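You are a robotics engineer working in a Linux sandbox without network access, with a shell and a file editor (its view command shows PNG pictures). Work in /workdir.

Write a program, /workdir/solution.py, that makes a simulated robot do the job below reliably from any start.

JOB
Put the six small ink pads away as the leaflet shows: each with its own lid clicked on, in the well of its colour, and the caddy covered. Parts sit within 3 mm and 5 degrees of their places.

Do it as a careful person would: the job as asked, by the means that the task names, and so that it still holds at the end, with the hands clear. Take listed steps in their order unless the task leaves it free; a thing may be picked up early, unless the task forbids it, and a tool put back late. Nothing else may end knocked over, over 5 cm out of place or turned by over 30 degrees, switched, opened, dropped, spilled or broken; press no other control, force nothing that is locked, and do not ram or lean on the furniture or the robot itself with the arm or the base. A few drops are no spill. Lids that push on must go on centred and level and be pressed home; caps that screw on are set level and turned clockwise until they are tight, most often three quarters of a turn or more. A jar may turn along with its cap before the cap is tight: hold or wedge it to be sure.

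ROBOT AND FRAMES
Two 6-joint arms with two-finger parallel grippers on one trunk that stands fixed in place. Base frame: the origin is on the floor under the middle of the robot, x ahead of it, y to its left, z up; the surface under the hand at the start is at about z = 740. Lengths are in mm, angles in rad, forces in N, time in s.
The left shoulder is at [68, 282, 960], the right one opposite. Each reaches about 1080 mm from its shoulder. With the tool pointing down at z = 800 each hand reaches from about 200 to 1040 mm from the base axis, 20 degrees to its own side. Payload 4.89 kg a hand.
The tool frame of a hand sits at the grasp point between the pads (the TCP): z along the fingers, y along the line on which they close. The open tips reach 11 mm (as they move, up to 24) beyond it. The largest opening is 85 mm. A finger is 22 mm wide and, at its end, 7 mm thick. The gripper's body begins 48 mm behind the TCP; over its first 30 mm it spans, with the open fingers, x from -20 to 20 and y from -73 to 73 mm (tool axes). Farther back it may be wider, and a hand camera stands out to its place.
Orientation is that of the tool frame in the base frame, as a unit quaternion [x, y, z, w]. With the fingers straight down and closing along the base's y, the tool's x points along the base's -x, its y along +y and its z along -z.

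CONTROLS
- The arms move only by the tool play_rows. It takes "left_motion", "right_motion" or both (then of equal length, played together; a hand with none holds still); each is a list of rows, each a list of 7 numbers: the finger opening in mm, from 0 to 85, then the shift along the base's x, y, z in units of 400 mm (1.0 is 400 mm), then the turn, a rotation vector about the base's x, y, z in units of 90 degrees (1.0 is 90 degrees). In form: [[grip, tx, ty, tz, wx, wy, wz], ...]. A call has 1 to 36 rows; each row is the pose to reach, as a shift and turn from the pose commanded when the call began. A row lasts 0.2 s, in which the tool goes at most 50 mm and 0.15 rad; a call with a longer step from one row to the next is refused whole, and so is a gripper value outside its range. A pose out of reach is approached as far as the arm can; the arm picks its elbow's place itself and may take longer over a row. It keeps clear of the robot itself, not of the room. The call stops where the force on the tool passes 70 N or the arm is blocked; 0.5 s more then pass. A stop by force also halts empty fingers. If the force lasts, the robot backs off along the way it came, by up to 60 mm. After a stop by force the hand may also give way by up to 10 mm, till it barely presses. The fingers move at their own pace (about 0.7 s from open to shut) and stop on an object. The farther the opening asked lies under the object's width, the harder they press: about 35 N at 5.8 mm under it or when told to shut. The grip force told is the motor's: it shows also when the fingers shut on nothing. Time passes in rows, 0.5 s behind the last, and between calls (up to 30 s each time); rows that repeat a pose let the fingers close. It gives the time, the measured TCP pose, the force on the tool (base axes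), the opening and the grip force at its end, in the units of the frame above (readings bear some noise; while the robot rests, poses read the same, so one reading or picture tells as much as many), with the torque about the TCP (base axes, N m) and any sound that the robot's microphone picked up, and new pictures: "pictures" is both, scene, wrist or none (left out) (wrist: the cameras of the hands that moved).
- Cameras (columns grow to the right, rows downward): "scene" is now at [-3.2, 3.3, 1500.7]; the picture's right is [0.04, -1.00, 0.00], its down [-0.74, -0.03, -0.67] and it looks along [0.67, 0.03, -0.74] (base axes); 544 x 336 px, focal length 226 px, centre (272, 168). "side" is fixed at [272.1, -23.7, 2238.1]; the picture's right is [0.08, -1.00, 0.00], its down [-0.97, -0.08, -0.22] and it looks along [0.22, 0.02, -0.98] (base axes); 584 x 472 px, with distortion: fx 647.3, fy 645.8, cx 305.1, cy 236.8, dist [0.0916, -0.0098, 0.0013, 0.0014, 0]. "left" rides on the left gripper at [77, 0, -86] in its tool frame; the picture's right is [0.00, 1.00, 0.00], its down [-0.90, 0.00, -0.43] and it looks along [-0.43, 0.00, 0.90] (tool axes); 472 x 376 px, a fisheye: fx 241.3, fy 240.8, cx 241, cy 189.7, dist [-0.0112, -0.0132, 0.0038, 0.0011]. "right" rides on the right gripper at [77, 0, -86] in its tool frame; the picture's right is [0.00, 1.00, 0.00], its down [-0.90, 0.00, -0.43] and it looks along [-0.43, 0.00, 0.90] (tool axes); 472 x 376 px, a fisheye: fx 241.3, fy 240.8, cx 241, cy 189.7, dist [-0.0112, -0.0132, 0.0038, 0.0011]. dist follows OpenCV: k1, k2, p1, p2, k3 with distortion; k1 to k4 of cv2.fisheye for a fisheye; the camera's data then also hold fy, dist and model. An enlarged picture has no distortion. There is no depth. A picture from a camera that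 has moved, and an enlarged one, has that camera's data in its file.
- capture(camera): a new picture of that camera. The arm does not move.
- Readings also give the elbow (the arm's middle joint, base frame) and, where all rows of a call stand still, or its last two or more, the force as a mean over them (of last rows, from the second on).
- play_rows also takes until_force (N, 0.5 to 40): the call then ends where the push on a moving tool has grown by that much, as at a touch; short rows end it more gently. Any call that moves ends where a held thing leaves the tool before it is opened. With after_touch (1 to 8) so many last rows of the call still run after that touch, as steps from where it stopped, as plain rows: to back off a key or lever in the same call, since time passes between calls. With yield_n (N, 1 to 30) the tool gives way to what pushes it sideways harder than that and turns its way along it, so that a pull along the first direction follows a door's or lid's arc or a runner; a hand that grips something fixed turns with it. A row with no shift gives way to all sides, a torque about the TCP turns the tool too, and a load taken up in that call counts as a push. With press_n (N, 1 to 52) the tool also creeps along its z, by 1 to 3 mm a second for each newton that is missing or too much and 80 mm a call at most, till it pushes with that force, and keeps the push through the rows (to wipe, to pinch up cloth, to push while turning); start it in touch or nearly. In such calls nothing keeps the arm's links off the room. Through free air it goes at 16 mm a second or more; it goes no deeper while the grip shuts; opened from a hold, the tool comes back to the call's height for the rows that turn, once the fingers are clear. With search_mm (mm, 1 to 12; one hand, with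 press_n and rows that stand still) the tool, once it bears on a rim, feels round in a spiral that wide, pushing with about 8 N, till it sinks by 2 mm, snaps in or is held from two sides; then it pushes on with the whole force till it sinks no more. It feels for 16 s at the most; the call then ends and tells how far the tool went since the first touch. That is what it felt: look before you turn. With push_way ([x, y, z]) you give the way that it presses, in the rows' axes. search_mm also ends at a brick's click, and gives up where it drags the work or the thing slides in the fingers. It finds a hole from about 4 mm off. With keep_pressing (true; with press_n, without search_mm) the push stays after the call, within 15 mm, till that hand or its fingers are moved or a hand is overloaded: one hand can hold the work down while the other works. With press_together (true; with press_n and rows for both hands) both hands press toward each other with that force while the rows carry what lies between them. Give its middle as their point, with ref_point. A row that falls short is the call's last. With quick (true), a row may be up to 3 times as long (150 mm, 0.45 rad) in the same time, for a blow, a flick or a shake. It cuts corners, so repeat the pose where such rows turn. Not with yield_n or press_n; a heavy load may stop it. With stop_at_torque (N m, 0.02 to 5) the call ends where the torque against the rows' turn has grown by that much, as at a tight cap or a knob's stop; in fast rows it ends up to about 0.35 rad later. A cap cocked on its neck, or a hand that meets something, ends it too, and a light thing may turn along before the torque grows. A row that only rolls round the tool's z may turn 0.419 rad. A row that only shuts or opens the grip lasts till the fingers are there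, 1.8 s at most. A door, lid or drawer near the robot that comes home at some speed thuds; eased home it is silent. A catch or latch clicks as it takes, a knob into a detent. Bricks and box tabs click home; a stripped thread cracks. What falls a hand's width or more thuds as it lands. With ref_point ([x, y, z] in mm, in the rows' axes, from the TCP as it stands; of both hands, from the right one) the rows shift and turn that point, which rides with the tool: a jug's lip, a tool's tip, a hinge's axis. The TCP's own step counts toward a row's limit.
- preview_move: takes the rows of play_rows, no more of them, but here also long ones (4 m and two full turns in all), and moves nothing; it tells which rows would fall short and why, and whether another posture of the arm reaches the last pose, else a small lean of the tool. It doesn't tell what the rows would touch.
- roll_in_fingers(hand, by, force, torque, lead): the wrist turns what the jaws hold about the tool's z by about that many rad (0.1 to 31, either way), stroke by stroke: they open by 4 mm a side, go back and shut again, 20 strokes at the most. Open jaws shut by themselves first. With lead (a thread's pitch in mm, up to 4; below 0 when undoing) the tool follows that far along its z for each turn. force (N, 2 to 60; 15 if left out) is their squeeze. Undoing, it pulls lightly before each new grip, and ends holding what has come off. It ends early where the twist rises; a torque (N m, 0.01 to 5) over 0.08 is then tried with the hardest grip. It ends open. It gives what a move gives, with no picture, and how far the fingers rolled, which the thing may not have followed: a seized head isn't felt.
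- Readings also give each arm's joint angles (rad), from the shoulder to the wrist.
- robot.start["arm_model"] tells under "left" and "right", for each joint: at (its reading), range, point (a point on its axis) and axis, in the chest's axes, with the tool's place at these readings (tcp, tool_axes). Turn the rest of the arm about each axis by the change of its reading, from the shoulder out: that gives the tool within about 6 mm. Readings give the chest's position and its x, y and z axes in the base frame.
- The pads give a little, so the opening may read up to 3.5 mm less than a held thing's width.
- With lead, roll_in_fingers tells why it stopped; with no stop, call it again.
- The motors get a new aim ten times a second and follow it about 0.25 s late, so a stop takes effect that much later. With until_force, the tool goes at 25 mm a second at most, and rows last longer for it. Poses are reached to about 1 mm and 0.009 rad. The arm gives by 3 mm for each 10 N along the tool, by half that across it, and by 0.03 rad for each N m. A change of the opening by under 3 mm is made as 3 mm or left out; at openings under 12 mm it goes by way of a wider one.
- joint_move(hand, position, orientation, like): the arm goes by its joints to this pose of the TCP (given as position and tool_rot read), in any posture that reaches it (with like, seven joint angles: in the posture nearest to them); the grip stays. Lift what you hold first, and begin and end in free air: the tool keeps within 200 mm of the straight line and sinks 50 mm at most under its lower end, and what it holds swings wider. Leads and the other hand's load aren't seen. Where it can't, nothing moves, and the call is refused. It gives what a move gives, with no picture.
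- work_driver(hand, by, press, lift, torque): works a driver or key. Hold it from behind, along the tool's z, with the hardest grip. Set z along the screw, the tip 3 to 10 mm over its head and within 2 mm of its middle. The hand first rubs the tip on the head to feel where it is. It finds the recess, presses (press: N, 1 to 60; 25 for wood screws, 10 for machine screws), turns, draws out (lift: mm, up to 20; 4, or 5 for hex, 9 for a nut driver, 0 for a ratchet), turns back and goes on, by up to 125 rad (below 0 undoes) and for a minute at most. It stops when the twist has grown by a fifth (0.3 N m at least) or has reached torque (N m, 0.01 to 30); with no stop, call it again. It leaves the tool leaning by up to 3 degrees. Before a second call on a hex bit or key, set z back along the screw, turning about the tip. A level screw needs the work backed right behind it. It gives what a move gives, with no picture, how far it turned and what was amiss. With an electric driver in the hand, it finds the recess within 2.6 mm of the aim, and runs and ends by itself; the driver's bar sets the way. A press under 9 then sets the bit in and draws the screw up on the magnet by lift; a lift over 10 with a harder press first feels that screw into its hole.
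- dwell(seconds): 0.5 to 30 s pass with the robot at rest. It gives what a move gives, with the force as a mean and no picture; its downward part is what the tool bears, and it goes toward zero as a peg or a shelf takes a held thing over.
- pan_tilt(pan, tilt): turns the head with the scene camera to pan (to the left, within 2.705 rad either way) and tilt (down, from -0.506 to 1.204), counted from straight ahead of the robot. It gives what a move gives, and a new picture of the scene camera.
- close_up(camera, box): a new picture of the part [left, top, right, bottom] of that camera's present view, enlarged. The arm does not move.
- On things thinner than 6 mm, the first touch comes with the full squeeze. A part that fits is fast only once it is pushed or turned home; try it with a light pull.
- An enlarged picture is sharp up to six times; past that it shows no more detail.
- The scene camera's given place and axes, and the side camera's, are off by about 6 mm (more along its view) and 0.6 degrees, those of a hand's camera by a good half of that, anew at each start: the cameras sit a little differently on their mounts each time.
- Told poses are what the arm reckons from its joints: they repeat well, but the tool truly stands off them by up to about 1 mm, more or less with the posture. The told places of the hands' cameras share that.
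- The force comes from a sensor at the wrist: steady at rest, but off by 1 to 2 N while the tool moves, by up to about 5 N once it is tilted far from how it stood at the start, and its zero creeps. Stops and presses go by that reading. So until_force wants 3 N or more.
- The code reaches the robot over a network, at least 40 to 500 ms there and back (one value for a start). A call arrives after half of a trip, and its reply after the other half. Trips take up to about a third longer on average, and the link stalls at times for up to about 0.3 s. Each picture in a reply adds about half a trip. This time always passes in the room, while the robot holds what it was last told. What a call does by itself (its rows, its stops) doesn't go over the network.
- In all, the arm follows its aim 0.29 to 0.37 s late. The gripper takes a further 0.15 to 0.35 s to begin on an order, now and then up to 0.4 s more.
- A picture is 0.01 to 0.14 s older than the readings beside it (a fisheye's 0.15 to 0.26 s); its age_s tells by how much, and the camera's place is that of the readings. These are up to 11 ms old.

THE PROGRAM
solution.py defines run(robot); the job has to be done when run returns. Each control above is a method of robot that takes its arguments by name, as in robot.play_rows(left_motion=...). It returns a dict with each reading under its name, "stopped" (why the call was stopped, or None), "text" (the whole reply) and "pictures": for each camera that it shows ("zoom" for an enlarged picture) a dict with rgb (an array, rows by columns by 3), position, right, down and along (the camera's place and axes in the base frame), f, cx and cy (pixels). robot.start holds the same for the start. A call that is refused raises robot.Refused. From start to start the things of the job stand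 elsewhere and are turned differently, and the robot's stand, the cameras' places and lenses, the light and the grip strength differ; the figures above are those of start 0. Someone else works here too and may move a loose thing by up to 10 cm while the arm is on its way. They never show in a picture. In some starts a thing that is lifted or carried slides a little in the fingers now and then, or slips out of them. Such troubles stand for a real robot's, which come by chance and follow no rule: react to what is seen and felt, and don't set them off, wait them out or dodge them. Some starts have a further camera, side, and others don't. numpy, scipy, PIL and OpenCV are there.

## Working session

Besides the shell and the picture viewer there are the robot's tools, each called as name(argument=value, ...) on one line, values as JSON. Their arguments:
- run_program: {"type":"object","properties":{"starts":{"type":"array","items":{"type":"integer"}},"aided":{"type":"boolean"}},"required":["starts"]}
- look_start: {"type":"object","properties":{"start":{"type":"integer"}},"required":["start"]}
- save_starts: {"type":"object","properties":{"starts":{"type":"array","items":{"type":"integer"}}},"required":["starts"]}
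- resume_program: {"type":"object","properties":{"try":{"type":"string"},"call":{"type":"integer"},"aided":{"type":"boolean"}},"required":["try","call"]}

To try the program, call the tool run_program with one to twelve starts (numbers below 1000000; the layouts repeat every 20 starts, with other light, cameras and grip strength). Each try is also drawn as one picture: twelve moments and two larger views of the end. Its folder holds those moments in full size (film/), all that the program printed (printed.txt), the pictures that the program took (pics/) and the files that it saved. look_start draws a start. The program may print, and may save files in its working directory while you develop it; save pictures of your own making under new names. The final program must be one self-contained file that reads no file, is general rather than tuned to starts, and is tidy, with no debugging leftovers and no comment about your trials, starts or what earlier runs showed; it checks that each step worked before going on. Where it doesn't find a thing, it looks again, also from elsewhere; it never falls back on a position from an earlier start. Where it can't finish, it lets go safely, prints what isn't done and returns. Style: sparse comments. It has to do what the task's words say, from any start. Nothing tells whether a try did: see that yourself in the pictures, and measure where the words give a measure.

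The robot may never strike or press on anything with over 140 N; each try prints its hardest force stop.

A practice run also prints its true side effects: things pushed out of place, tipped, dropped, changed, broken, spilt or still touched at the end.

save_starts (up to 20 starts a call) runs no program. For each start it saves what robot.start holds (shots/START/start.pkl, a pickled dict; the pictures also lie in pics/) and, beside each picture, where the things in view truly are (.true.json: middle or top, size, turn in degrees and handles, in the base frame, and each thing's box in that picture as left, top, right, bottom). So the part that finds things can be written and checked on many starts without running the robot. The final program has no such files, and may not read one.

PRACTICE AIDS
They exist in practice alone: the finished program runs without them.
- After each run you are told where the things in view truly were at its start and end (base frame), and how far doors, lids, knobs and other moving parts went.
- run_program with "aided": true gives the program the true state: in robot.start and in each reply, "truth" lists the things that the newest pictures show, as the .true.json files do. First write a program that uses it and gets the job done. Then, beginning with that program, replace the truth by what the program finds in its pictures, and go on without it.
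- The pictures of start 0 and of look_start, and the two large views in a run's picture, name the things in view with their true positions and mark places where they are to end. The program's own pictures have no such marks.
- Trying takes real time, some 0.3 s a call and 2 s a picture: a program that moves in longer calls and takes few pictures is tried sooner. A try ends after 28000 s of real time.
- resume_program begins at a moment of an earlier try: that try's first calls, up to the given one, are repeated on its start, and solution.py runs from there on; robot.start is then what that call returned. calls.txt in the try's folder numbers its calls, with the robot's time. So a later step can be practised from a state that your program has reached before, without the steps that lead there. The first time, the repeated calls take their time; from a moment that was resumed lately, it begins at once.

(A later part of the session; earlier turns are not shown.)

```bash
cd /workdir && wc -l dev/main.py && sed -n 1,420p dev/main.py
```

```text
1416 dev/main.py
"""Puts six ink pads in the wells of their colours, clicks their lids on and covers the caddy.

All things are found with the hand cameras, which are first calibrated on the caddy.
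Lengths are in mm. A thing's own frame has its origin under its middle and z up;
the caddy's has its origin on the wells' floor and x from the label to the back.
"""
from collections import Counter
from contextlib import suppress
from dataclasses import dataclass, replace
from itertools import combinations, product

import cv2
import numpy as np
from scipy.ndimage import gaussian_filter, gaussian_filter1d, map_coordinates
from scipy.optimize import least_squares
from scipy.spatial.transform import Rotation

# In the leaflet's order.
HUES = {"purple": 270, "blue": 222, "green": 122, "yellow": 45, "orange": 20, "red": 358}
WELLS = {"purple": (-33, -64), "blue": (-33, 0), "green": (-33, 64),
         "yellow": (33, -64), "orange": (33, 0), "red": (33, 64)}
COVER = ("cover", "")
STEPS = [*product(("pad", "lid"), HUES), COVER]

TABLE = 740.0
RADIUS = 20.0
FELT_RADIUS, FELT_BEVEL, NECK_TOP, SHOULDER = 15.37, 0.2, 19.25, 15.0
RING_RADII = (9.0, 13.6)
WAIST = {"pad": 7.5, "lid": 6.0}  # the middle of the full-width part
RIMS = {"pad": ((RADIUS, -7.0), (RADIUS, 7.5), (FELT_RADIUS, 14.9)), "lid": ((RADIUS, -6.0), (RADIUS, 5.5))}
DISC_RADIUS, WELL_RADIUS, DECK = 16.0, 20.75, 6.7
HALF_BOX, WALL, BOTTOM = np.array([78.9, 109.8]), 6.0, 6.0
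LIP, KNOB_TOP, KNOB_RADIUS = 6.0, 32.0, 12.7
HEIGHT = {"pad": 22.4, "lid": 12.0, "well": 0.0, "caddy": 34.8, "cover": 10.0}

TIP = 22.4
SHUT_TIP = np.array([11, 0, 23.8])
TIP_ABOVE_FOOT = {"pad": 6.5, "lid": 1.8, "cover": 13.0}
WIDTH = {"pad": 2 * RADIUS, "lid": 2 * RADIUS, "cover": 2 * KNOB_RADIUS}
LEAN = 15.0  # degrees; the far wells are out of reach of an upright hand
FULL_LEANS = (35.0, -55.0)  # as far as camera and wrist stay clear of the table
HOVER = 55.0

UP = np.array([0.0, 0.0, 1.0])
LEVEL = Rotation.identity()


class Trouble(Exception):
    """A step can't be finished."""


class Dropped(Exception):
    """The held thing has left the fingers."""


def name(key):
    return f"{key[1]} {key[0]}".strip()


# ---------------------------------------------------------------- geometry

def unit(v):
    return v / np.linalg.norm(v, axis=-1, keepdims=True)


def wrap(angle, period=360.0):
    return (angle + period / 2) % period - period / 2


def apart(a, b):
    """Distance seen from above."""
    return float(np.linalg.norm(a[:2] - b[:2]))


def about_z(degrees):
    return Rotation.from_euler("z", degrees, degrees=True)


def turn_between(a, b):
    return Rotation.align_vectors([b], [a])[0]


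def tilt_to(axis):
    return turn_between(UP, axis)


def degrees_between(a, b):
    return np.degrees((a * b.inv()).magnitude())


def hand_rot(yaw, lean):
    """Fingers down and leaning away from the hand's camera; at yaw 0 that is on the robot's side."""
    return Rotation.from_euler("ZY", [yaw, 180 - lean], degrees=True)


def arc(radius, z, start=0.0, end=360.0, middle=(0, 0)):
    a = np.radians(np.linspace(start, end, int(abs(end - start) / 9), endpoint=False))
    return np.column_stack([middle[0] + radius * np.cos(a), middle[1] + radius * np.sin(a), np.full_like(a, z)])


def box_sides(half, z):
    corners = [np.array([i * half[0], j * half[1], z]) for i, j in ((1, -1), (1, 1), (-1, 1), (-1, -1))]
    return [np.linspace(a, b, 36)[2:-2] for a, b in zip(corners, corners[1:] + corners[:1])]


@dataclass(frozen=True, eq=False)
class Thing:
    kind: str
    colour: str
    foot: np.ndarray
    rot: Rotation = LEVEL

    def __str__(self):
        return f"{self.colour} {self.kind}".strip()

    def at(self, local):
        return self.foot + self.rot.apply(local)

    @property
    def key(self):
        return self.kind, self.colour

    @property
    def axis(self):
        return self.rot.apply(UP)

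    @property
    def top(self):
        return self.foot + self.axis * HEIGHT[self.kind]

    @property
    def waist(self):
        return self.foot + self.axis * WAIST[self.kind]

    @property
    def tilt(self):
        return np.degrees(np.arccos(np.clip(self.axis[2], -1, 1)))

    @property
    def yaw(self):
        x, y, _ = self.rot.apply([1, 0, 0])
        return np.degrees(np.arctan2(y, x))

    @property
    def is_round(self):
        return self.kind not in ("caddy", "cover")

    def moved(self, change):
        """Shifted, and turned about the middle of its top."""
        rot = Rotation.from_rotvec(change[3:]) * self.rot
        return replace(self, foot=self.top + change[:3] - rot.apply(UP) * HEIGHT[self.kind], rot=rot)

    def with_axis(self, axis):
        return self.moved(np.r_[0, 0, 0, turn_between(self.axis, axis).as_rotvec()])

    def upended(self):
        return replace(self, foot=self.top, rot=self.rot * Rotation.from_rotvec([np.pi, 0, 0]))

    def outwardly(self):
        """An upright thing that takes up the same room."""
        return self.upended() if self.tilt > 100 else self

    def laid(self, place, yaw, quarters):
        """Resting on a place, tipped towards the hand's camera by so many quarter turns."""
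        rot, half = Rotation.from_euler("ZY", [yaw, -90 * quarters], degrees=True), HEIGHT[self.kind] / 2
        return replace(self, foot=place + UP * (RADIUS if quarters % 2 else half) - rot.apply(UP) * half, rot=rot)

    def bounds(self, margin):
        half = (np.full(2, RADIUS) if self.is_round else HALF_BOX) + margin
        return self.at([(i * half[0], j * half[1], z) for i, j, z in product((-1, 1), (-1, 1), (0, HEIGHT[self.kind]))])

    def gap(self, points):
        """How far the nearest point stays beside or above it."""
        p = self.rot.inv().apply(points - self.foot)
        if self.is_round:
            aside = np.hypot(p[:, 0], p[:, 1]) - RADIUS
        else:
            aside = (np.abs(p[:, :2]) - HALF_BOX).max(1)
        if self.kind == "caddy":
            aside = np.maximum(aside, -aside - WALL)
        return np.maximum(aside, p[:, 2] - HEIGHT[self.kind]).min()


# ---------------------------------------------------------------- seeing

class View:
    """A picture with its camera; mount corrects the told place (mm) and axes (rad) in the camera's frame."""

    def __init__(self, picture, mount):
        self.rgb = picture["rgb"]
        self.focal = np.array([picture["f"], picture.get("fy", picture["f"])])
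        self.middle = np.array([picture["cx"], picture["cy"]])
        self.dist = picture["dist"] if picture.get("model") == "fisheye" else None
        told = np.column_stack([picture[k] for k in ("right", "down", "along")])
        self.eye = picture["position"] + told @ mount[:3]
        self.axes = told @ Rotation.from_rotvec(mount[3:]).as_matrix()
        self.hand = picture.get("hand")

    def bend(self, angle):
        return angle * (1 + sum(k * angle ** (2 * i + 2) for i, k in enumerate(self.dist)))

    def project(self, points):
        c = (points - self.eye) @ self.axes
        if self.dist is None:
            return self.middle + self.focal * c[..., :2] / np.maximum(c[..., 2:], 1.0)
        off = np.linalg.norm(c[..., :2], axis=-1, keepdims=True) + 1e-9
        return self.middle + self.focal * c[..., :2] / off * self.bend(np.minimum(np.arctan2(off, c[..., 2:]), 1.4))

    def rays(self, pixels):
        xy = (pixels - self.middle) / self.focal
        off = np.linalg.norm(xy, axis=-1, keepdims=True) + 1e-9
        angle = np.arctan(off)
        if self.dist is not None:
            angle = off = np.minimum(off, 1.4)
            for _ in range(6):
                angle = angle + off - self.bend(angle)
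        return np.concatenate([unit(xy + 1e-12) * np.sin(angle), np.cos(angle)], -1) @ self.axes.T

    def point_on(self, ray, z):
        return self.eye + ray * (z - self.eye[2]) / min(ray[2], -1e-3)

    def shows(self, points):
        """Which points are in the picture and not behind the hand."""
        pixels = self.project(points)
        shown = ((pixels > 2) & (pixels < np.array(self.rgb.shape[1::-1]) - 3)).all(-1)
        if self.dist is not None:
            shown &= np.linalg.norm((pixels - self.middle) / self.focal, axis=-1) < 1.0
        pos, rot, opening = self.hand
        eye, ray = (self.eye - pos) @ rot.as_matrix(), (points - self.eye) @ rot.as_matrix()
        for x in (12, 0, -12):
            part = (x - eye[0]) / np.minimum(ray[..., 0], -1e-6)
            out, z = np.abs(eye[1] + part * ray[..., 1]) - opening / 2, eye[2] + part * ray[..., 2]
            shown &= (part > 1) | (z > TIP + 2) | (out > 50) | (out < -1) & (z > -32)
        return shown

    def sample(self, pixels):
        at = [pixels[..., 1], pixels[..., 0]]
        return np.stack([map_coordinates(self.rgb[..., k], at, np.float32, 1, "nearest") for k in range(3)], -1)

    def colours(self, points):
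        return self.sample(self.project(points))


def hue_saturation(rgb):
    rgb = np.asarray(rgb, np.float32)
    hsv = cv2.cvtColor(rgb.reshape(-1, 1, 3), cv2.COLOR_RGB2HSV).reshape(rgb.shape)
    return hsv[..., 0], hsv[..., 1] * hsv[..., 2] / (hsv[..., 2] + 12)


def vividness(hue, saturation, wanted):
    return saturation * np.clip(1.6 - np.abs(wrap(hue - wanted)) / 18, 0, 1)


def whiteness(rgb):
    return rgb.min(-1)


def brightness(rgb):
    return rgb.mean(-1)


def colour_of(hue):
    return min(HUES, key=lambda colour: abs(wrap(hue - HUES[colour])))


def bearing(view, thing):
    """In which direction the camera lies, in degrees round the thing's axis."""
    x, y, _ = thing.rot.inv().apply(view.eye - thing.foot)
    return np.degrees(np.arctan2(y, x))


def hue_of(view, thing):
    """From the top and the near side; glare and overexposure count little."""
    near = bearing(view, thing)
    side = {"lid": [(RADIUS, 4), (RADIUS, 8)], "pad": [(FELT_RADIUS, 21)], "well": []}[thing.kind]
    points = [arc(5, HEIGHT[thing.kind])] + [arc(radius, z, near - 54, near + 63) for radius, z in side]
    rgb = view.colours(thing.at(np.vstack(points)))
    weights = (hue_saturation(rgb)[1] + 0.01) ** 2 * np.where(rgb.max(1) > 248, 0.05, 1)
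    return float(hue_saturation(weights @ rgb / weights.sum())[0])


def named(view, thing):
    return replace(thing, colour=colour_of(hue_of(view, thing)))


def outline(thing, view, empty=()):
    """Edges in the thing's frame, each with the colour that lies on its left, seen from above."""
    def well(colour, middle):
        return [(arc(DISC_RADIUS, 0, middle=middle), colour), (arc(WELL_RADIUS, DECK, 360, 0, middle), "white")]

    top = HEIGHT[thing.kind]
    if thing.kind == "lid":
        return [(arc(RING_RADII[0], top, 360, 0), "white"), (arc(RING_RADII[1], top), "white")]
    if thing.kind == "pad":
        near = bearing(view, thing)
        far_rim = arc(FELT_RADIUS, top, near + 90, near + 279)
        far_rim[:, :2] *= 1 - FELT_BEVEL / FELT_RADIUS * np.sin(np.linspace(0, np.pi, len(far_rim)))[:, None]
        return [(far_rim, thing.colour), (arc(FELT_RADIUS, NECK_TOP, near - 81, near + 90), thing.colour)]
    if thing.kind == "well":
        return well(thing.colour, (0, 0))
    edges = [(side, "light") for side in box_sides(HALF_BOX, top)]
    if thing.kind == "caddy":
        edges += [(side[::-1], "light") for side in box_sides(HALF_BOX - WALL, top)]
    return edges + [edge for colour in empty for edge in well(colour, WELLS[colour])]


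def drop(profiles):
    return -4 * gaussian_filter1d(profiles, 4, axis=1, order=1)[:, 7:-7]


def end_of(colour, profiles):
    """Where the colour ends in each row of samples, and whether that is clear."""
    light = profiles ** 2.2  # blur is even only in linear light
    light = 150 * light / (light.mean((1, 2), keepdims=True) + 300)
    if colour in HUES:
        tint = profiles @ np.cos(np.radians(HUES[colour] - np.array([0, 120, 240])))
        fall = drop(800 * tint / (profiles.sum(-1) + 20))
        fall += np.clip(-400 * drop(np.log(whiteness(profiles) + 20)), 0, 3 * np.maximum(fall, 0))
        nearness = np.exp(-((np.arange(fall.shape[1]) - fall.argmax(1)[:, None]) / 11) ** 2)
        place = (np.linalg.norm(drop(light), axis=-1) * nearness).argmax(1)
    else:
        fall = drop(whiteness(light) if colour == "white" else brightness(light))
        place = fall.argmax(1)
    return place + 7, (fall.max(1) > 2.5) & (fall.argmax(1) > 0) & (fall.argmax(1) < fall.shape[1] - 1)


def trace(view, thing, reach, empty=()):
    """Seeks the outline within reach (mm): its points in view, where each was found, and the way across."""
    pixels_per_mm = view.focal[0] / np.linalg.norm(thing.top - view.eye)
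    span = max(reach * pixels_per_mm, 1.5) + 2
    steps = np.arange(-span, span, 0.25)
    found = []
    for local, colour in outline(thing, view, empty):
        pixels = view.project(thing.at(local))
        along = unit(np.gradient(pixels, axis=0) + 1e-9)
        across = np.column_stack([-along[:, 1], along[:, 0]])
        lines = pixels[:, None] + across[:, None] * steps[:, None]
        profiles = np.mean([view.sample(lines + k * along[:, None]) for k in (-1.5, 0, 1.5)], 0)
        place, clear = end_of(colour, profiles)
        shown = view.shows(thing.at(local))
        edge = pixels + across * steps[place, None]
        found.append((local[shown], edge[shown], across[shown], clear[shown]))
    return [np.concatenate(column) for column in zip(*found)]


def misses(view, thing, traced):
    local, edge, across, clear = traced
    return np.where(clear, ((view.project(thing.at(local)) - edge) * across).sum(1), 5.0) if len(local) else clear * 1.0


def fit(view, guess, reaches, aside=20.0, height=8.0, tilt=0.2, empty=()):
    """Moves the guess onto its outline, as far as it is unsure. Also gives the share of the outline that matched."""
    slack = np.array([aside, aside, height, tilt, tilt, 1e-3 if guess.is_round else 0.2])
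    pixels_per_mm = view.focal[0] / np.linalg.norm(guess.top - view.eye)
    change, share = np.zeros(6), 0.0
    for reach in reaches:
        traced = trace(view, guess.moved(change), reach, empty)
        if traced[3].sum() < 20:
            return guess, 0.0
        scale = max(0.5, 0.1 * reach * pixels_per_mm)

        def residuals(x):
            miss = misses(view, guess.moved(x), traced) / scale
            return np.r_[np.sign(miss) * np.sqrt(np.log1p(miss ** 2)), x / slack]

        change = least_squares(residuals, change, x_scale=slack, max_nfev=12).x
        share = np.mean(np.abs(misses(view, guess.moved(change), traced)) < max(1.0, 0.25 * pixels_per_mm))
    return guess.moved(change), share


def ellipse_points(ellipse, scale=1.0):
    (u, v), (a, b), angle = ellipse
    t = np.linspace(0, 2 * np.pi, 24, endpoint=False)
    z = complex(u, v) + scale / 2 * (a * np.cos(t) + 1j * b * np.sin(t)) * np.exp(1j * np.radians(angle))
    return np.column_stack([z.real, z.imag])


def find_ellipses(view):
    """Outlines of round patches in one of the six colours, one for each patch."""
    hue, saturation = hue_saturation(cv2.GaussianBlur(view.rgb.astype(np.float32), (0, 0), 0.7))
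    found = []
    for wanted in HUES.values():
        strength = vividness(hue, saturation, wanted)
        for level in np.arange(0.07, 0.85, 0.06):
            contours, tree = cv2.findContours((strength > level).astype(np.uint8), cv2.RETR_CCOMP, cv2.CHAIN_APPROX_NONE)
            for contour, links in zip(contours, tree[0] if contours else []):
                if links[3] >= 0 or len(contour) < 16:
                    continue
                (u, v), (a, b), angle = cv2.fitEllipse(contour)
                if not 4 < a <= b < 3.5 * a or cv2.contourArea(contour) < 0.7 * a * b:
                    continue
                z = (contour[:, 0] @ [1, 1j] - complex(u, v)) * np.exp(-1j * np.radians(angle))
                if np.std(np.hypot(2 * z.real / a, 2 * z.imag / b)) < 0.025 + 0.7 / a:
                    ellipse = ((u, v), (a + 1, b + 1), angle)
                    inner, outer = (vividness(*hue_saturation(view.sample(ellipse_points(ellipse, s))), wanted)
                                    for s in (0.8, 1.2))
                    found.append((np.mean(inner - outer), ellipse))
    kept = []
    for contrast, ellipse in sorted(found, reverse=True):
        if contrast > 0.04 and not any(np.hypot(*np.subtract(ellipse[0], other[0])) < 0.2 * other[1][1]
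                                       and 0.75 < ellipse[1][1] / other[1][1] < 1.33 for other in kept):
            kept.append(ellipse)
    return kept


class Patch:
    """A round patch of colour in a picture: its line of sight, its radius as an angle and its likely axis."""

    def __init__(self, view, ellipse):
        core, middle, between, beyond = (view.sample(ellipse_points(ellipse, s)) for s in (0.35, 0.6, 1.26, 1.85))
        hue, saturation = hue_saturation(np.median(core, 0))
        self.colour = colour_of(hue)
        self.plain = np.mean(vividness(*hue_saturation(middle), hue) > 0.6 * saturation) > 0.8
        self.ringed = np.mean(whiteness(between) > np.maximum(whiteness(beyond), whiteness(middle)) + 2) > 0.5
        rays = view.rays(ellipse_points(ellipse))
        self.eye, self.ray = view.eye, unit(rays.mean(0))
        _, spread, ways = np.linalg.svd(rays / (rays @ self.ray)[:, None] - self.ray)
        self.size, flat = spread[0] * np.sqrt(2 / len(rays)), spread[1] / spread[0]
        self.axis = unit(max((sign * ways[1] * np.sqrt(1 - flat ** 2) - flat * self.ray for sign in (1, -1)),
                             key=lambda axis: axis[2]))
```

```bash
cd /workdir && sed -n 420,900p dev/main.py
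```

```text
                             key=lambda axis: axis[2]))

    def passes(self, point):
        """How far the line of sight goes by a point."""
        return np.linalg.norm(np.cross(point - self.eye, self.ray))

    def guesses(self):
        """The lid whose middle dot, or the pad whose felt this would be."""
        radii = {"lid": RING_RADII[0], "pad": FELT_RADIUS + 0.3} if self.ringed else {"pad": FELT_RADIUS + 0.3}
        return [Thing(kind, self.colour, self.eye + self.ray * radius / self.size - self.axis * HEIGHT[kind],
                      tilt_to(self.axis)) for kind, radius in radii.items() if self.plain]


def find_patches(view):
    return [Patch(view, ellipse) for ellipse in find_ellipses(view)]


def at_height(view, thing, z):
    """The thing, slid along the line of sight until its foot is at z."""
    ray = thing.top - view.eye
    return replace(thing, foot=thing.foot + ray * (z - thing.foot[2]) / ray[2])


def sight(view):
    """The pads and lids in an enlarged picture; an empty well looks like a low pad."""
    seen = []
    guesses = [guess for patch in find_patches(view) for guess in patch.guesses()]
    for guess in sorted(guesses, key=lambda guess: guess.kind):
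        if TABLE - 40 < guess.foot[2] < TABLE + 90 and guess.tilt < 50:
            thing, share = fit(view, guess, (2.0, 1.0, 0.5))
            if share > 0.7 and TABLE - 15 < thing.foot[2] < TABLE + 65 and all(
                    np.linalg.norm(np.cross(other.top - view.eye, unit(thing.top - view.eye))) > 12 for other in seen):
                seen.append(named(view, thing))
    return seen


def spot(view, guess, within, tilt=0.2):
    """Measures a pad, lid or well that is expected near the guess."""
    starts = [guess]
    for other in (other for patch in find_patches(view) for other in patch.guesses()):
        if (other.kind == "lid") == (guess.kind == "lid") and np.linalg.norm(other.top - guess.top) < within + 12:
            start = replace(guess, foot=guess.foot + other.top - guess.top)
            starts.append(start.with_axis(other.axis) if tilt > 0.1 else start)
    thing, share = max((fit(view, start, (3.0, 1.5, 0.8, 0.5), tilt=tilt) for start in starts), key=lambda f: f[1])
    return named(view, thing) if share > 0.6 and np.linalg.norm(thing.top - guess.top) < within else None


def settle(view, thing, axis, degrees):
    """Fits again with the expected axis where the measured one is too near to tell from it."""
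    if thing.axis @ axis < np.cos(np.radians(degrees)):
        return thing
    return fit(view, thing.with_axis(axis), (0.8, 0.5), tilt=1e-4)[0]


def is_its_colour(key, rgb, at_top=False):
    hue, saturation = hue_saturation(rgb)
    vivid = np.clip(saturation / 0.2, 0, 1) * np.clip(2.5 - np.abs(wrap(hue - HUES[key[1]])) / 15, 0, 1)
    white = np.clip(3.5 - saturation / 0.1, 0, 1) * (brightness(rgb) > 90)
    return vivid if key[0] == "lid" else np.maximum(white, vivid * at_top)


def silhouette_match(view, key, poses, blur):
    """How well a pad or lid shows in each of these poses, which are rows of its middle and its axis."""
    middle, axis = poses[:, None, :3], unit(poses[:, None, 3:])
    ray, distance = unit(middle - view.eye), np.linalg.norm(middle - view.eye, axis=-1, keepdims=True)
    across, circle = unit(np.cross(ray, [1, 0, 0])), arc(1, 0)[::2]
    out = unit(across * circle[:, :1] + np.cross(ray, across) * circle[:, 1:2] - ray * RADIUS / distance)
    along = (out * axis).sum(-1, keepdims=True)
    radii, heights = np.transpose(RIMS[key[0]])
    rim = (radii * np.sqrt(1 - along ** 2) + heights * along).argmax(-1)[..., None]
    edge = radii[rim] * unit(out - along * axis) + heights[rim] * axis
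    inside, outside, before, behind = (np.log(view.colours(middle + edge + blur * way) + 20)
                                       for way in (-out, out, np.cross(out, ray), np.cross(ray, out)))
    contrast = np.linalg.norm(inside - outside, axis=-1)
    clearness = contrast / (contrast + 2 * np.linalg.norm(before - behind, axis=-1) + 0.04)
    own = np.min([is_its_colour(key, view.colours(middle + part * edge), along[..., 0] > 0.3) for part in (0.3, 0.8)], 0)
    return (clearness * own).mean(1)


def scan(view, key, z, known):
    """The pose, away from the known places, in which a pad or lid that may lie any way up shows best, and how well."""
    offsets = np.arange(-240, 241, 4.0)
    places = np.array([(view.eye[0] + dx, view.eye[1] + dy, z) for dx, dy in product(offsets, offsets)])
    places = places[view.shows(places) & (is_its_colour(key, view.colours(places)) > 0.5)]
    for point in known:
        places = places[np.linalg.norm(np.cross(point - view.eye, unit(places - view.eye)), axis=1) > 20]
    axes = np.vstack([-UP, arc(1, -1)[::5], arc(1, 0)[:20:4]])
    poses = np.array([(*place, *axis) for place in places for axis in axes]).reshape(-1, 6)
    if not len(poses):
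        return None, 0.0
    match = silhouette_match(view, key, poses, 3.0)
    return poses[match.argmax(), :3], match.max()


def home_in(views, key, middle, ray):
    """Lets poses of all slants, about the middle and along the ray, compete; gives the winner and how well it shows."""
    random = np.random.default_rng(0)
    axes = unit(np.vstack([UP, -UP, arc(1, 0)[::3], *(arc(1, z)[::4] for z in (-1.7, -0.6, 0.6, 1.7))]))
    poses = np.column_stack([np.tile(middle, (len(axes), 1)), axes])
    for blur in np.geomspace(4.0, 0.6, 18):
        steps = random.normal(size=(len(poses), 2000 // len(poses), 6)) * blur * np.repeat([0.4, 0.03], 3)
        steps[..., :3] += random.normal(size=(*steps.shape[:2], 1)) * ray * blur ** 2 / 2
        tried = poses[:, None] + steps * random.random((*steps.shape[:2], 1))
        match = np.mean([silhouette_match(view, key, tried.reshape(-1, 6), blur) for view in views], 0).reshape(len(poses), -1)
        poses = tried[range(len(poses)), match.argmax(1)][np.argsort(-match.max(1))[:int(4 * blur ** 2 + 3)]]
    best, match = poses[0], match.max()
    middle, axis = best[:3], unit(best[3:])
    view = max(views, key=lambda view: abs(unit(view.eye - middle) @ axis))
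    axis *= np.sign((view.eye - middle) @ axis)
    facing, averted = (Thing(*key, middle - way * WAIST[key[0]], tilt_to(way)) for way in (axis, -axis))
    return facing if shows_top(view, facing) else averted, match


def shows_top(view, thing):
    dot, ring, beyond = (view.colours(thing.at(arc(radius, HEIGHT[thing.kind]))) for radius in (6, 11.3, 16.5))
    if thing.kind == "lid":
        return np.mean(whiteness(ring) > np.maximum(whiteness(dot), whiteness(beyond)) + 5) > 0.5
    return hue_saturation(dot)[1].mean() > 0.26


def match_caddy(view, floor, filled):
    """The caddy, from the pattern of its colours; filled tells how high over the floor each of them is."""
    spots = [(patch.colour, complex(*view.point_on(patch.ray, floor + filled[patch.colour])[:2]))
             for patch in find_patches(view)]
    wells = {colour: complex(*middle) for colour, middle in WELLS.items()}
    best, caddy = 3, None
    for (a, at_a), (b, at_b) in combinations(spots, 2):
        if abs(wells[b] - wells[a]) < 80 or abs(abs(turn := (at_b - at_a) / (wells[b] - wells[a])) - 1) > 0.1:
            continue
        middle = at_a - turn * wells[a]
        offs = [min([abs(middle + turn * wells[colour] - at) for seen, at in spots if seen == colour] + [8]) for colour in HUES]
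        score = sum(1 - off / 32 for off in offs if off < 8)
        if score > best:
            best = score
            caddy = Thing("caddy", "", np.array([middle.real, middle.imag, floor]), about_z(np.degrees(np.angle(turn))))
    return caddy


def plate_contrast(view, cover):
    """Along the cover's edge, where in view: how much darker it is just outside."""
    def grey(margins):
        return np.array([brightness(view.colours(cover.at(np.vstack(box_sides(HALF_BOX + m, HEIGHT["cover"])))))
                         for m in margins]) + 10

    shown = view.shows(cover.at(np.vstack(box_sides(HALF_BOX, HEIGHT["cover"]))))
    return np.log(grey((-5, -10)).min(0) / grey((3, 7)).min(0))[shown]


def cover_likeness(view, cover):
    knob, plate = (np.median(view.colours(cover.at(ring)), 0) for ring in (arc(4, KNOB_TOP - 10), arc(45, HEIGHT["cover"])))
    contrast = plate_contrast(view, cover)
    if brightness(knob) > 0.9 * brightness(plate) or abs(wrap(hue_saturation(plate)[0] - 35)) > 30 or cover.tilt > 25:
        return 0.0
    return np.sum(contrast > 0.13) / max(len(contrast), 70)


def find_cover(view, feet):
    """The cover, as a light plate round a dark knob with its foot at about one of these heights, and its likeness."""
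    cell, knob = 3.0, feet[0] + KNOB_TOP - 12
    offsets = np.arange(-330, 331, cell)
    grid = np.stack([*np.meshgrid(view.eye[0] + offsets, view.eye[1] + offsets), np.full((len(offsets),) * 2, knob)], -1)
    grey = cv2.GaussianBlur(brightness(view.colours(grid)), (0, 0), 1.5)
    ring = cv2.circle(np.zeros((29, 29), np.uint8), (14, 14), 14, 1)
    darkness = cv2.erode(grey, ring) / (grey + 10) * view.shows(grid)
    peaks = np.argwhere((darkness == cv2.dilate(darkness, np.ones((15, 15)))) & (darkness > 1.05))
    found = [(None, 0.0)]
    for peak, foot in product(sorted(peaks, key=lambda p: -darkness[tuple(p)])[:4], feet):
        middle = view.point_on(grid[tuple(peak)] - view.eye, foot + KNOB_TOP - 12) - (KNOB_TOP - 12) * UP
        guess = max((Thing("cover", "", middle, about_z(yaw)) for yaw in range(-90, 90, 4)),
                    key=lambda cover: np.clip(plate_contrast(view, cover), -0.1, 0.3).sum())
        cover, share = fit(view, guess, (14, 8, 4, 2, 1))
        found.append((cover, min(share, cover_likeness(view, cover))))
    return max(found, key=lambda entry: entry[1])


def calibrate(pictures, caddy):
    """The camera's mount and the caddy that best explain several views of the empty caddy."""
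    slack = np.array([8, 8, 8, 0.01, 0.01, 0.01, 20, 20, 10, 0.01, 0.01, 0.2])
    x = np.zeros(12)
    for reach in (7, 5, 3, 2, 0.9, 0.9):
        traces = [trace(View(picture, x[:6]), caddy.moved(x[6:]), reach, HUES) for picture in pictures]

        def all_misses(x):
            return np.concatenate([misses(View(picture, x[:6]), caddy.moved(x[6:]), traced)
                                   for picture, traced in zip(pictures, traces)])

        x = least_squares(lambda x: np.r_[all_misses(x), x / slack], x, x_scale=slack,
                          loss="cauchy", f_scale=0.4 * reach, max_nfev=15).x
    share = min(np.mean(np.abs(misses(View(picture, x[:6]), caddy.moved(x[6:]), traced)) < 1.0)
                for picture, traced in zip(pictures, traces))
    return x[:6], caddy.moved(x[6:]), share


# ---------------------------------------------------------------- moving

def hand_points(opening):
    """Points on the outside of the fingers, their links, the gripper's body and the camera, in the tool frame."""
    fingers = [(x * wide, side * (opening / 2 + out), TIP - back)
               for back, out, wide in ((0, 0, 11), (0, 7, 11), (9, 13, 11), (25, 13, 11), (42, 16, 14), (44, 32, 14))
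               for x in (-1, 0, 1) for side in (-1, 1)]
    body = [(x * wide, y, z) for z, wide in ((-48, 20), (-80, 42), (-120, 42)) for x in (-1, 1) for y in (-40, 0, 40)]
    camera = [(77 + x, y, -70) for x in (-20, 0, 20) for y in (-25, 0, 25)]
    return np.array(fingers + body + camera)


class Arm:
    def __init__(self, robot, name):
        self.robot, self.name, self.side = robot, name, 1 if name == "left" else -1
        self.pivot = np.add(robot.start["chest position"], robot.start["arm_model"][name]["point"][0])
        self.mount = np.zeros(6)
        self.grip = 85.0
        self.held = None
        self.snapped = False
        self.bias = {"pad": np.zeros(2), "lid": np.zeros(2)}
        self.read(robot.start)
        self.aim, self.aim_rot = self.pos, self.rot
        self.first = View(robot.start["pictures"][name], self.mount), self.pos, self.rot

    def read(self, reply):
        self.pos = np.array(reply[self.name + "_position"], float)
        self.rot = Rotation.from_quat(reply[self.name + "_tool_rot"])
        self.force = np.array(reply[self.name + "_force"], float)
        self.opening = reply[self.name + "_opening"]
        self.snapped |= any(word in str(reply.get("heard")) for word in ("snap", "click"))

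    def spare_reach(self, pos, rot):
        """How much farther upper arm and forearm could stretch at this pose."""
        along = rot.apply(UP)
        wrist = pos - 242 * along - self.pivot
        heading = np.arctan2(wrist[1], wrist[0]) + self.side * np.arcsin(134 / max(np.hypot(*wrist[:2]), 135))
        out = np.array([np.cos(heading), np.sin(heading), 0])
        link = unit(np.cross(np.cross(UP, out), along))
        end = wrist - 100 * link * np.sign(link @ out)
        return min(817 - np.hypot(end @ out, end[2]), pos[1] * self.side + 280)

    def move(self, *legs, grip=None, step=40.0, rest=0, touch=None):
        """Goes through (position, rotation) pairs; tells whether it got to the end."""
        self.grip = self.grip if grip is None else float(grip)
        poses, (pos, rot) = [], (self.aim, self.aim_rot)
        for goal, goal_rot in legs:
            turn = (goal_rot * rot.inv()).as_rotvec()
            count = int(np.ceil(max(np.linalg.norm(goal - pos) / step, np.linalg.norm(turn) / 0.13)))
            poses += [(pos + (goal - pos) * k / count, Rotation.from_rotvec(turn * k / count) * rot)
                      for k in range(1, count + 1)]
            pos, rot = goal, goal_rot
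        poses += [(pos, rot)] * max(rest, not poses)
        return all(self.play(poses[i:i + 36], touch) for i in range(0, len(poses), 36))

    def play(self, poses, touch):
        rows = [[self.grip, *((pos - self.aim) / 400).tolist(),
                 *((rot * self.aim_rot.inv()).as_rotvec() / (np.pi / 2)).tolist()] for pos, rot in poses]
        reply = self.robot.play_rows(**{self.name + "_motion": rows}, **({"until_force": touch} if touch else {}))
        self.read(reply)
        # Rows count from the commanded pose, which the noisy readings only nudge unless the call ended early.
        self.aim, self.aim_rot = poses[-1]
        miss, turn = self.pos - self.aim, (self.rot * self.aim_rot.inv()).as_rotvec()
        pressing = self.force[2] > 3 and not reply["stopped"]
        if not pressing:
            self.aim = self.aim + miss * np.where(np.abs(miss) > 1.5, 1.0, 0.2)
            self.aim_rot = Rotation.from_rotvec(turn * (1.0 if np.linalg.norm(turn) > 0.02 else 0.2)) * self.aim_rot
        if self.held and self.opening < WIDTH[self.held.kind] - 6:
            self.held = None
            raise Dropped
        return not reply["stopped"] and (pressing or (np.linalg.norm(miss) < 3 and np.linalg.norm(turn) < 0.03))

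    def shift(self, by, **options):
        return self.move((self.aim + by, self.aim_rot), **options)

    def feel_to(self, pos):
        """Goes slowly towards pos; tells whether it touched something."""
        far = np.linalg.norm(pos - self.aim) > 25
        return not self.move((pos, self.aim_rot), step=4.0 if far else 2.0, touch=4.0)

    def travel(self, pos, rot, safe, grip=None):
        """Up to the safe height, across and down; tells whether it got there."""
        for _ in range(2):
            here, there = (np.array([*p[:2], max(p[2], safe)]) for p in (self.aim, pos))
            near = apart(self.aim, pos) < 20 and degrees_between(rot, self.aim_rot) < 10
            legs = [] if near else [(here, self.aim_rot), (there, rot)]
            if self.move(*legs, (pos, rot), grip=grip, step=30.0 if self.held else 42.0, rest=2):
                return True
        return False

    def picture(self, around=None):
        """The whole view of the hand's camera, or an enlarged one that holds these points."""
        self.robot.__dict__["n"] = self.robot.__dict__.get("n", -1) + 1
        dbg(f"   [{self.robot.n}]", end="")
        box = None
        if around is not None:
            view, pos, rot = self.first
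            pixels = view.project(pos + (rot * self.rot.inv()).apply(around - self.pos))
            middle, half = (pixels.max(0) + pixels.min(0)) / 2, np.maximum(np.ptp(pixels, axis=0) / 2, 40)
            box = np.clip([middle - half, middle + half], 0, view.rgb.shape[1::-1])
        if box is not None and np.ptp(box, axis=0).min() > 30:
            reply, name = self.robot.close_up(camera=self.name, box=[int(v) for v in box.ravel()]), "zoom"
        else:
            reply, name = self.robot.capture(camera=self.name), self.name
        before = self.pos
        if self.name + "_position" in reply:
            self.read(reply)
        LOG.append(dict(arm=self.name, pos=self.pos, quat=self.rot.as_quat(), opening=self.opening, mount=self.mount, drift=self.pos - before))
        return {**reply["pictures"][name], "hand": (self.pos, self.rot, self.opening)}

    def look(self, around=None):
        return View(self.picture(around), self.mount)

    def take(self, thing):
        """Notes where a thing sits in the fingers."""
        self.held = replace(thing, foot=self.rot.inv().apply(thing.foot - self.pos), rot=self.rot.inv() * thing.rot)

    def load(self):
        return replace(self.held, foot=self.pos + self.rot.apply(self.held.foot), rot=self.rot * self.held.rot)

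    def pose_for(self, foot, yaw, axis=UP):
        """The pose that stands the held thing at foot."""
        rot = hand_rot(yaw, LEAN)
        rot = turn_between(rot.apply(self.held.axis), axis) * rot
        return foot - rot.apply(self.held.foot), rot

    @property
    def lean(self):
        """How the hand leans when the held thing is upright."""
        return np.degrees(np.arctan2(-self.held.axis[0], -self.held.axis[2]))

    @property
    def quarters(self):
        """How many quarter turns from upright the hand can set the held thing down."""
        excess = (np.mean(FULL_LEANS) - self.lean) / 90
        return int(excess + 0.45 * np.sign(excess))

    @property
    def yaw(self):
        x, y, _ = self.aim_rot.apply([0, 1, 0])
        return np.degrees(np.arctan2(-x, y))

    def shut_on(self, thing):
        """Tells whether the fingers stopped at the thing's width."""
        width, before = WIDTH[thing.kind], self.grip
        self.move(grip=width - 10)
        dbg(f"   shut {self.opening}")
        if abs(self.opening - width) < 1.5:
            self.take(thing)
        else:
            self.move(grip=before)
        return self.held is not None

    def let_go(self, rise=HOVER):
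        width, self.held = WIDTH[self.held.kind], None
        self.move(grip=width + 7)
        self.shift(rise * UP, rest=2)


@dataclass
class Grasp:
    arm: Arm
    pos: np.ndarray
    rot: Rotation
    opening: float
    hover: np.ndarray


def grasp_pose(thing, yaw, lean):
    """The pose with the fingers' lower corner just above what the thing stands in."""
    thing, side = thing.outwardly(), np.copysign(1, lean)
    frame = tilt_to(thing.axis) * about_z(yaw)
    corner = thing.foot + frame.apply([-7.8 * side * np.cos(np.radians(2 * lean)), 0, TIP_ABOVE_FOOT[thing.kind]])
    rot = frame * hand_rot(0, lean)
    return corner - rot.apply([11 * side, 0, TIP]), rot


def likeliest_offset(expected, missed):
    """Where to try next, ahead of and beside the place seen; depth makes the first less sure."""
    grid = np.stack(np.meshgrid(*[np.arange(-3.5, 3.6, 0.25)] * 2), -1)
    belief = (1 + ((grid / [1.6, 1.0]) ** 2).sum(-1)) ** -3
    for miss in missed:
        belief *= 1 - 0.85 * np.exp(-(np.linalg.norm(expected + grid - miss, axis=-1) / 0.8) ** 4)
    return expected + grid.reshape(-1, 2)[gaussian_filter(belief, 1.5).argmax()]


# ---------------------------------------------------------------- the job

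class Job:
    def __init__(self, robot):
        self.arms = [Arm(robot, "left"), Arm(robot, "right")]
        self.active = None
        self.floor = TABLE + 14
        self.caddy = None
        self.things = {}
        self.last_seen = {}
        self.done = set()
        self.clicked = set()
        self.snags = []
        self.side = 1

    # ------------------------------------------------------------ places

    @property
    def safe(self):
        return self.floor + HEIGHT["caddy"] + 52

    def seat(self, kind, colour):
        """Where a thing's foot belongs."""
        if kind == "cover":
            return self.caddy.at([0, 0, HEIGHT["caddy"] - LIP])
        return self.caddy.at([*WELLS[colour], SHOULDER if kind == "lid" else 0])

    def is_seated(self, thing):
        seat = self.seat(*thing.key)
        aside, above, tilt = (4, 2.5, 4) if thing.is_round else (8, 1.5, 1.2)
        return apart(thing.foot, seat) < aside and -2.5 < thing.foot[2] - seat[2] < above and thing.tilt < tilt

    def in_caddy(self, point):
        return (np.abs(self.caddy.rot.inv().apply(point - self.caddy.foot)[:2]) < HALF_BOX).all()

    def is_well(self, thing):
        return thing.kind == "pad" and self.in_caddy(thing.top) and thing.foot[2] < self.floor - 6

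    def others(self, thing):
        known = [other for key, other in self.things.items() if key != thing.key]
        return [other for other in known + self.snags + [self.caddy] if apart(other.foot, thing.foot) < 320]

    def set_caddy(self, caddy):
        self.caddy = replace(caddy, foot=np.array([*caddy.foot[:2], self.floor]), rot=about_z(caddy.yaw))
        for key in self.done:
            self.things[key] = Thing(*key, self.seat(*key))

    def use(self, arm):
        if self.active not in (arm, None):
            self.park(self.active)
        self.active = arm
        return arm

    def park(self, arm):
        arm.travel(np.array([450.0, 520 * arm.side, TABLE + 280]), hand_rot(0, 0), self.safe)

    def go_look(self, arm, pos, rot):
        """Goes as near to a viewing pose as the arm reaches well."""
        for _ in range(60):
            if arm.spare_reach(pos, rot) > 15:
                break
            pos = pos + 8 * unit((arm.pivot - pos) * [1, 1, 0])
        self.use(arm).travel(pos, rot, self.safe, grip=None if arm.held else 85)

    # ------------------------------------------------------------ finding

    def stops(self, arm, turned):
        """Viewing poses over the arm's half of the table."""
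        stops = ([(720, 140, 50, 0), (520, 120, -50, 0), (560, 440, 50, 0), (740, 400, -50, 0)] if turned else
                 [(710, 80, 0, 8), (520, 80, 0, 0), (520, 380, 0, 0), (750, 360, 0, 8)])
        return [(np.array([x, y * arm.side, TABLE + 220]), hand_rot(yaw, lean)) for x, y, yaw, lean in stops]

    def match_caddy(self, view):
        filled = {colour: SHOULDER + HEIGHT["lid"] if ("lid", colour) in self.done else
                  HEIGHT["pad"] if ("pad", colour) in self.done else 0.0 for colour in HUES}
        return match_caddy(view, self.floor, filled)

    def find_caddy(self, arm):
        """Measures the caddy anew, looking from further places until it is found."""
        empty = [colour for colour in HUES if ("pad", colour) not in self.done]
        near = [(35, 0, 150), (60, 0, 220), (60, 110, 200), (60, -110, 200)] if self.caddy else []
        poses = [(self.caddy.foot + [-back, aside, up], hand_rot(0, 5)) for back, aside, up in near]
        for pose in poses + self.stops(arm, False) + self.stops(arm, True):
            self.go_look(arm, *pose)
            view = arm.look()
            guess = self.match_caddy(view)
            if guess:
                caddy, share = fit(view, guess, (4, 2, 1, 1), height=4, tilt=0.005, empty=empty)
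                dbg(f"   caddy {guess.foot.round(1)} {guess.yaw:.1f} -> {caddy.foot.round(1)} {caddy.yaw:.2f} share {share:.2f}")
                if share > 0.5:
                    self.set_caddy(caddy)
                    return
        raise Trouble("the caddy isn't to be seen")

    def calibrate(self, arm):
        """Finds out how the hand's camera sits; gives the height of the wells' floor."""
        for _ in range(4):
            pictures = []
            for back, up, yaw, lean in ((60, 130, 0, 25), (0, 90, 0, LEAN), (25, 125, 65 * arm.side, 0),
                                        (25, 125, -65 * arm.side, 0), (40, 150, 0, -5)):
                self.go_look(arm, self.caddy.foot + [-back, 0, up], hand_rot(yaw, lean))
                pictures.append(arm.picture(self.caddy.bounds(0)))
```

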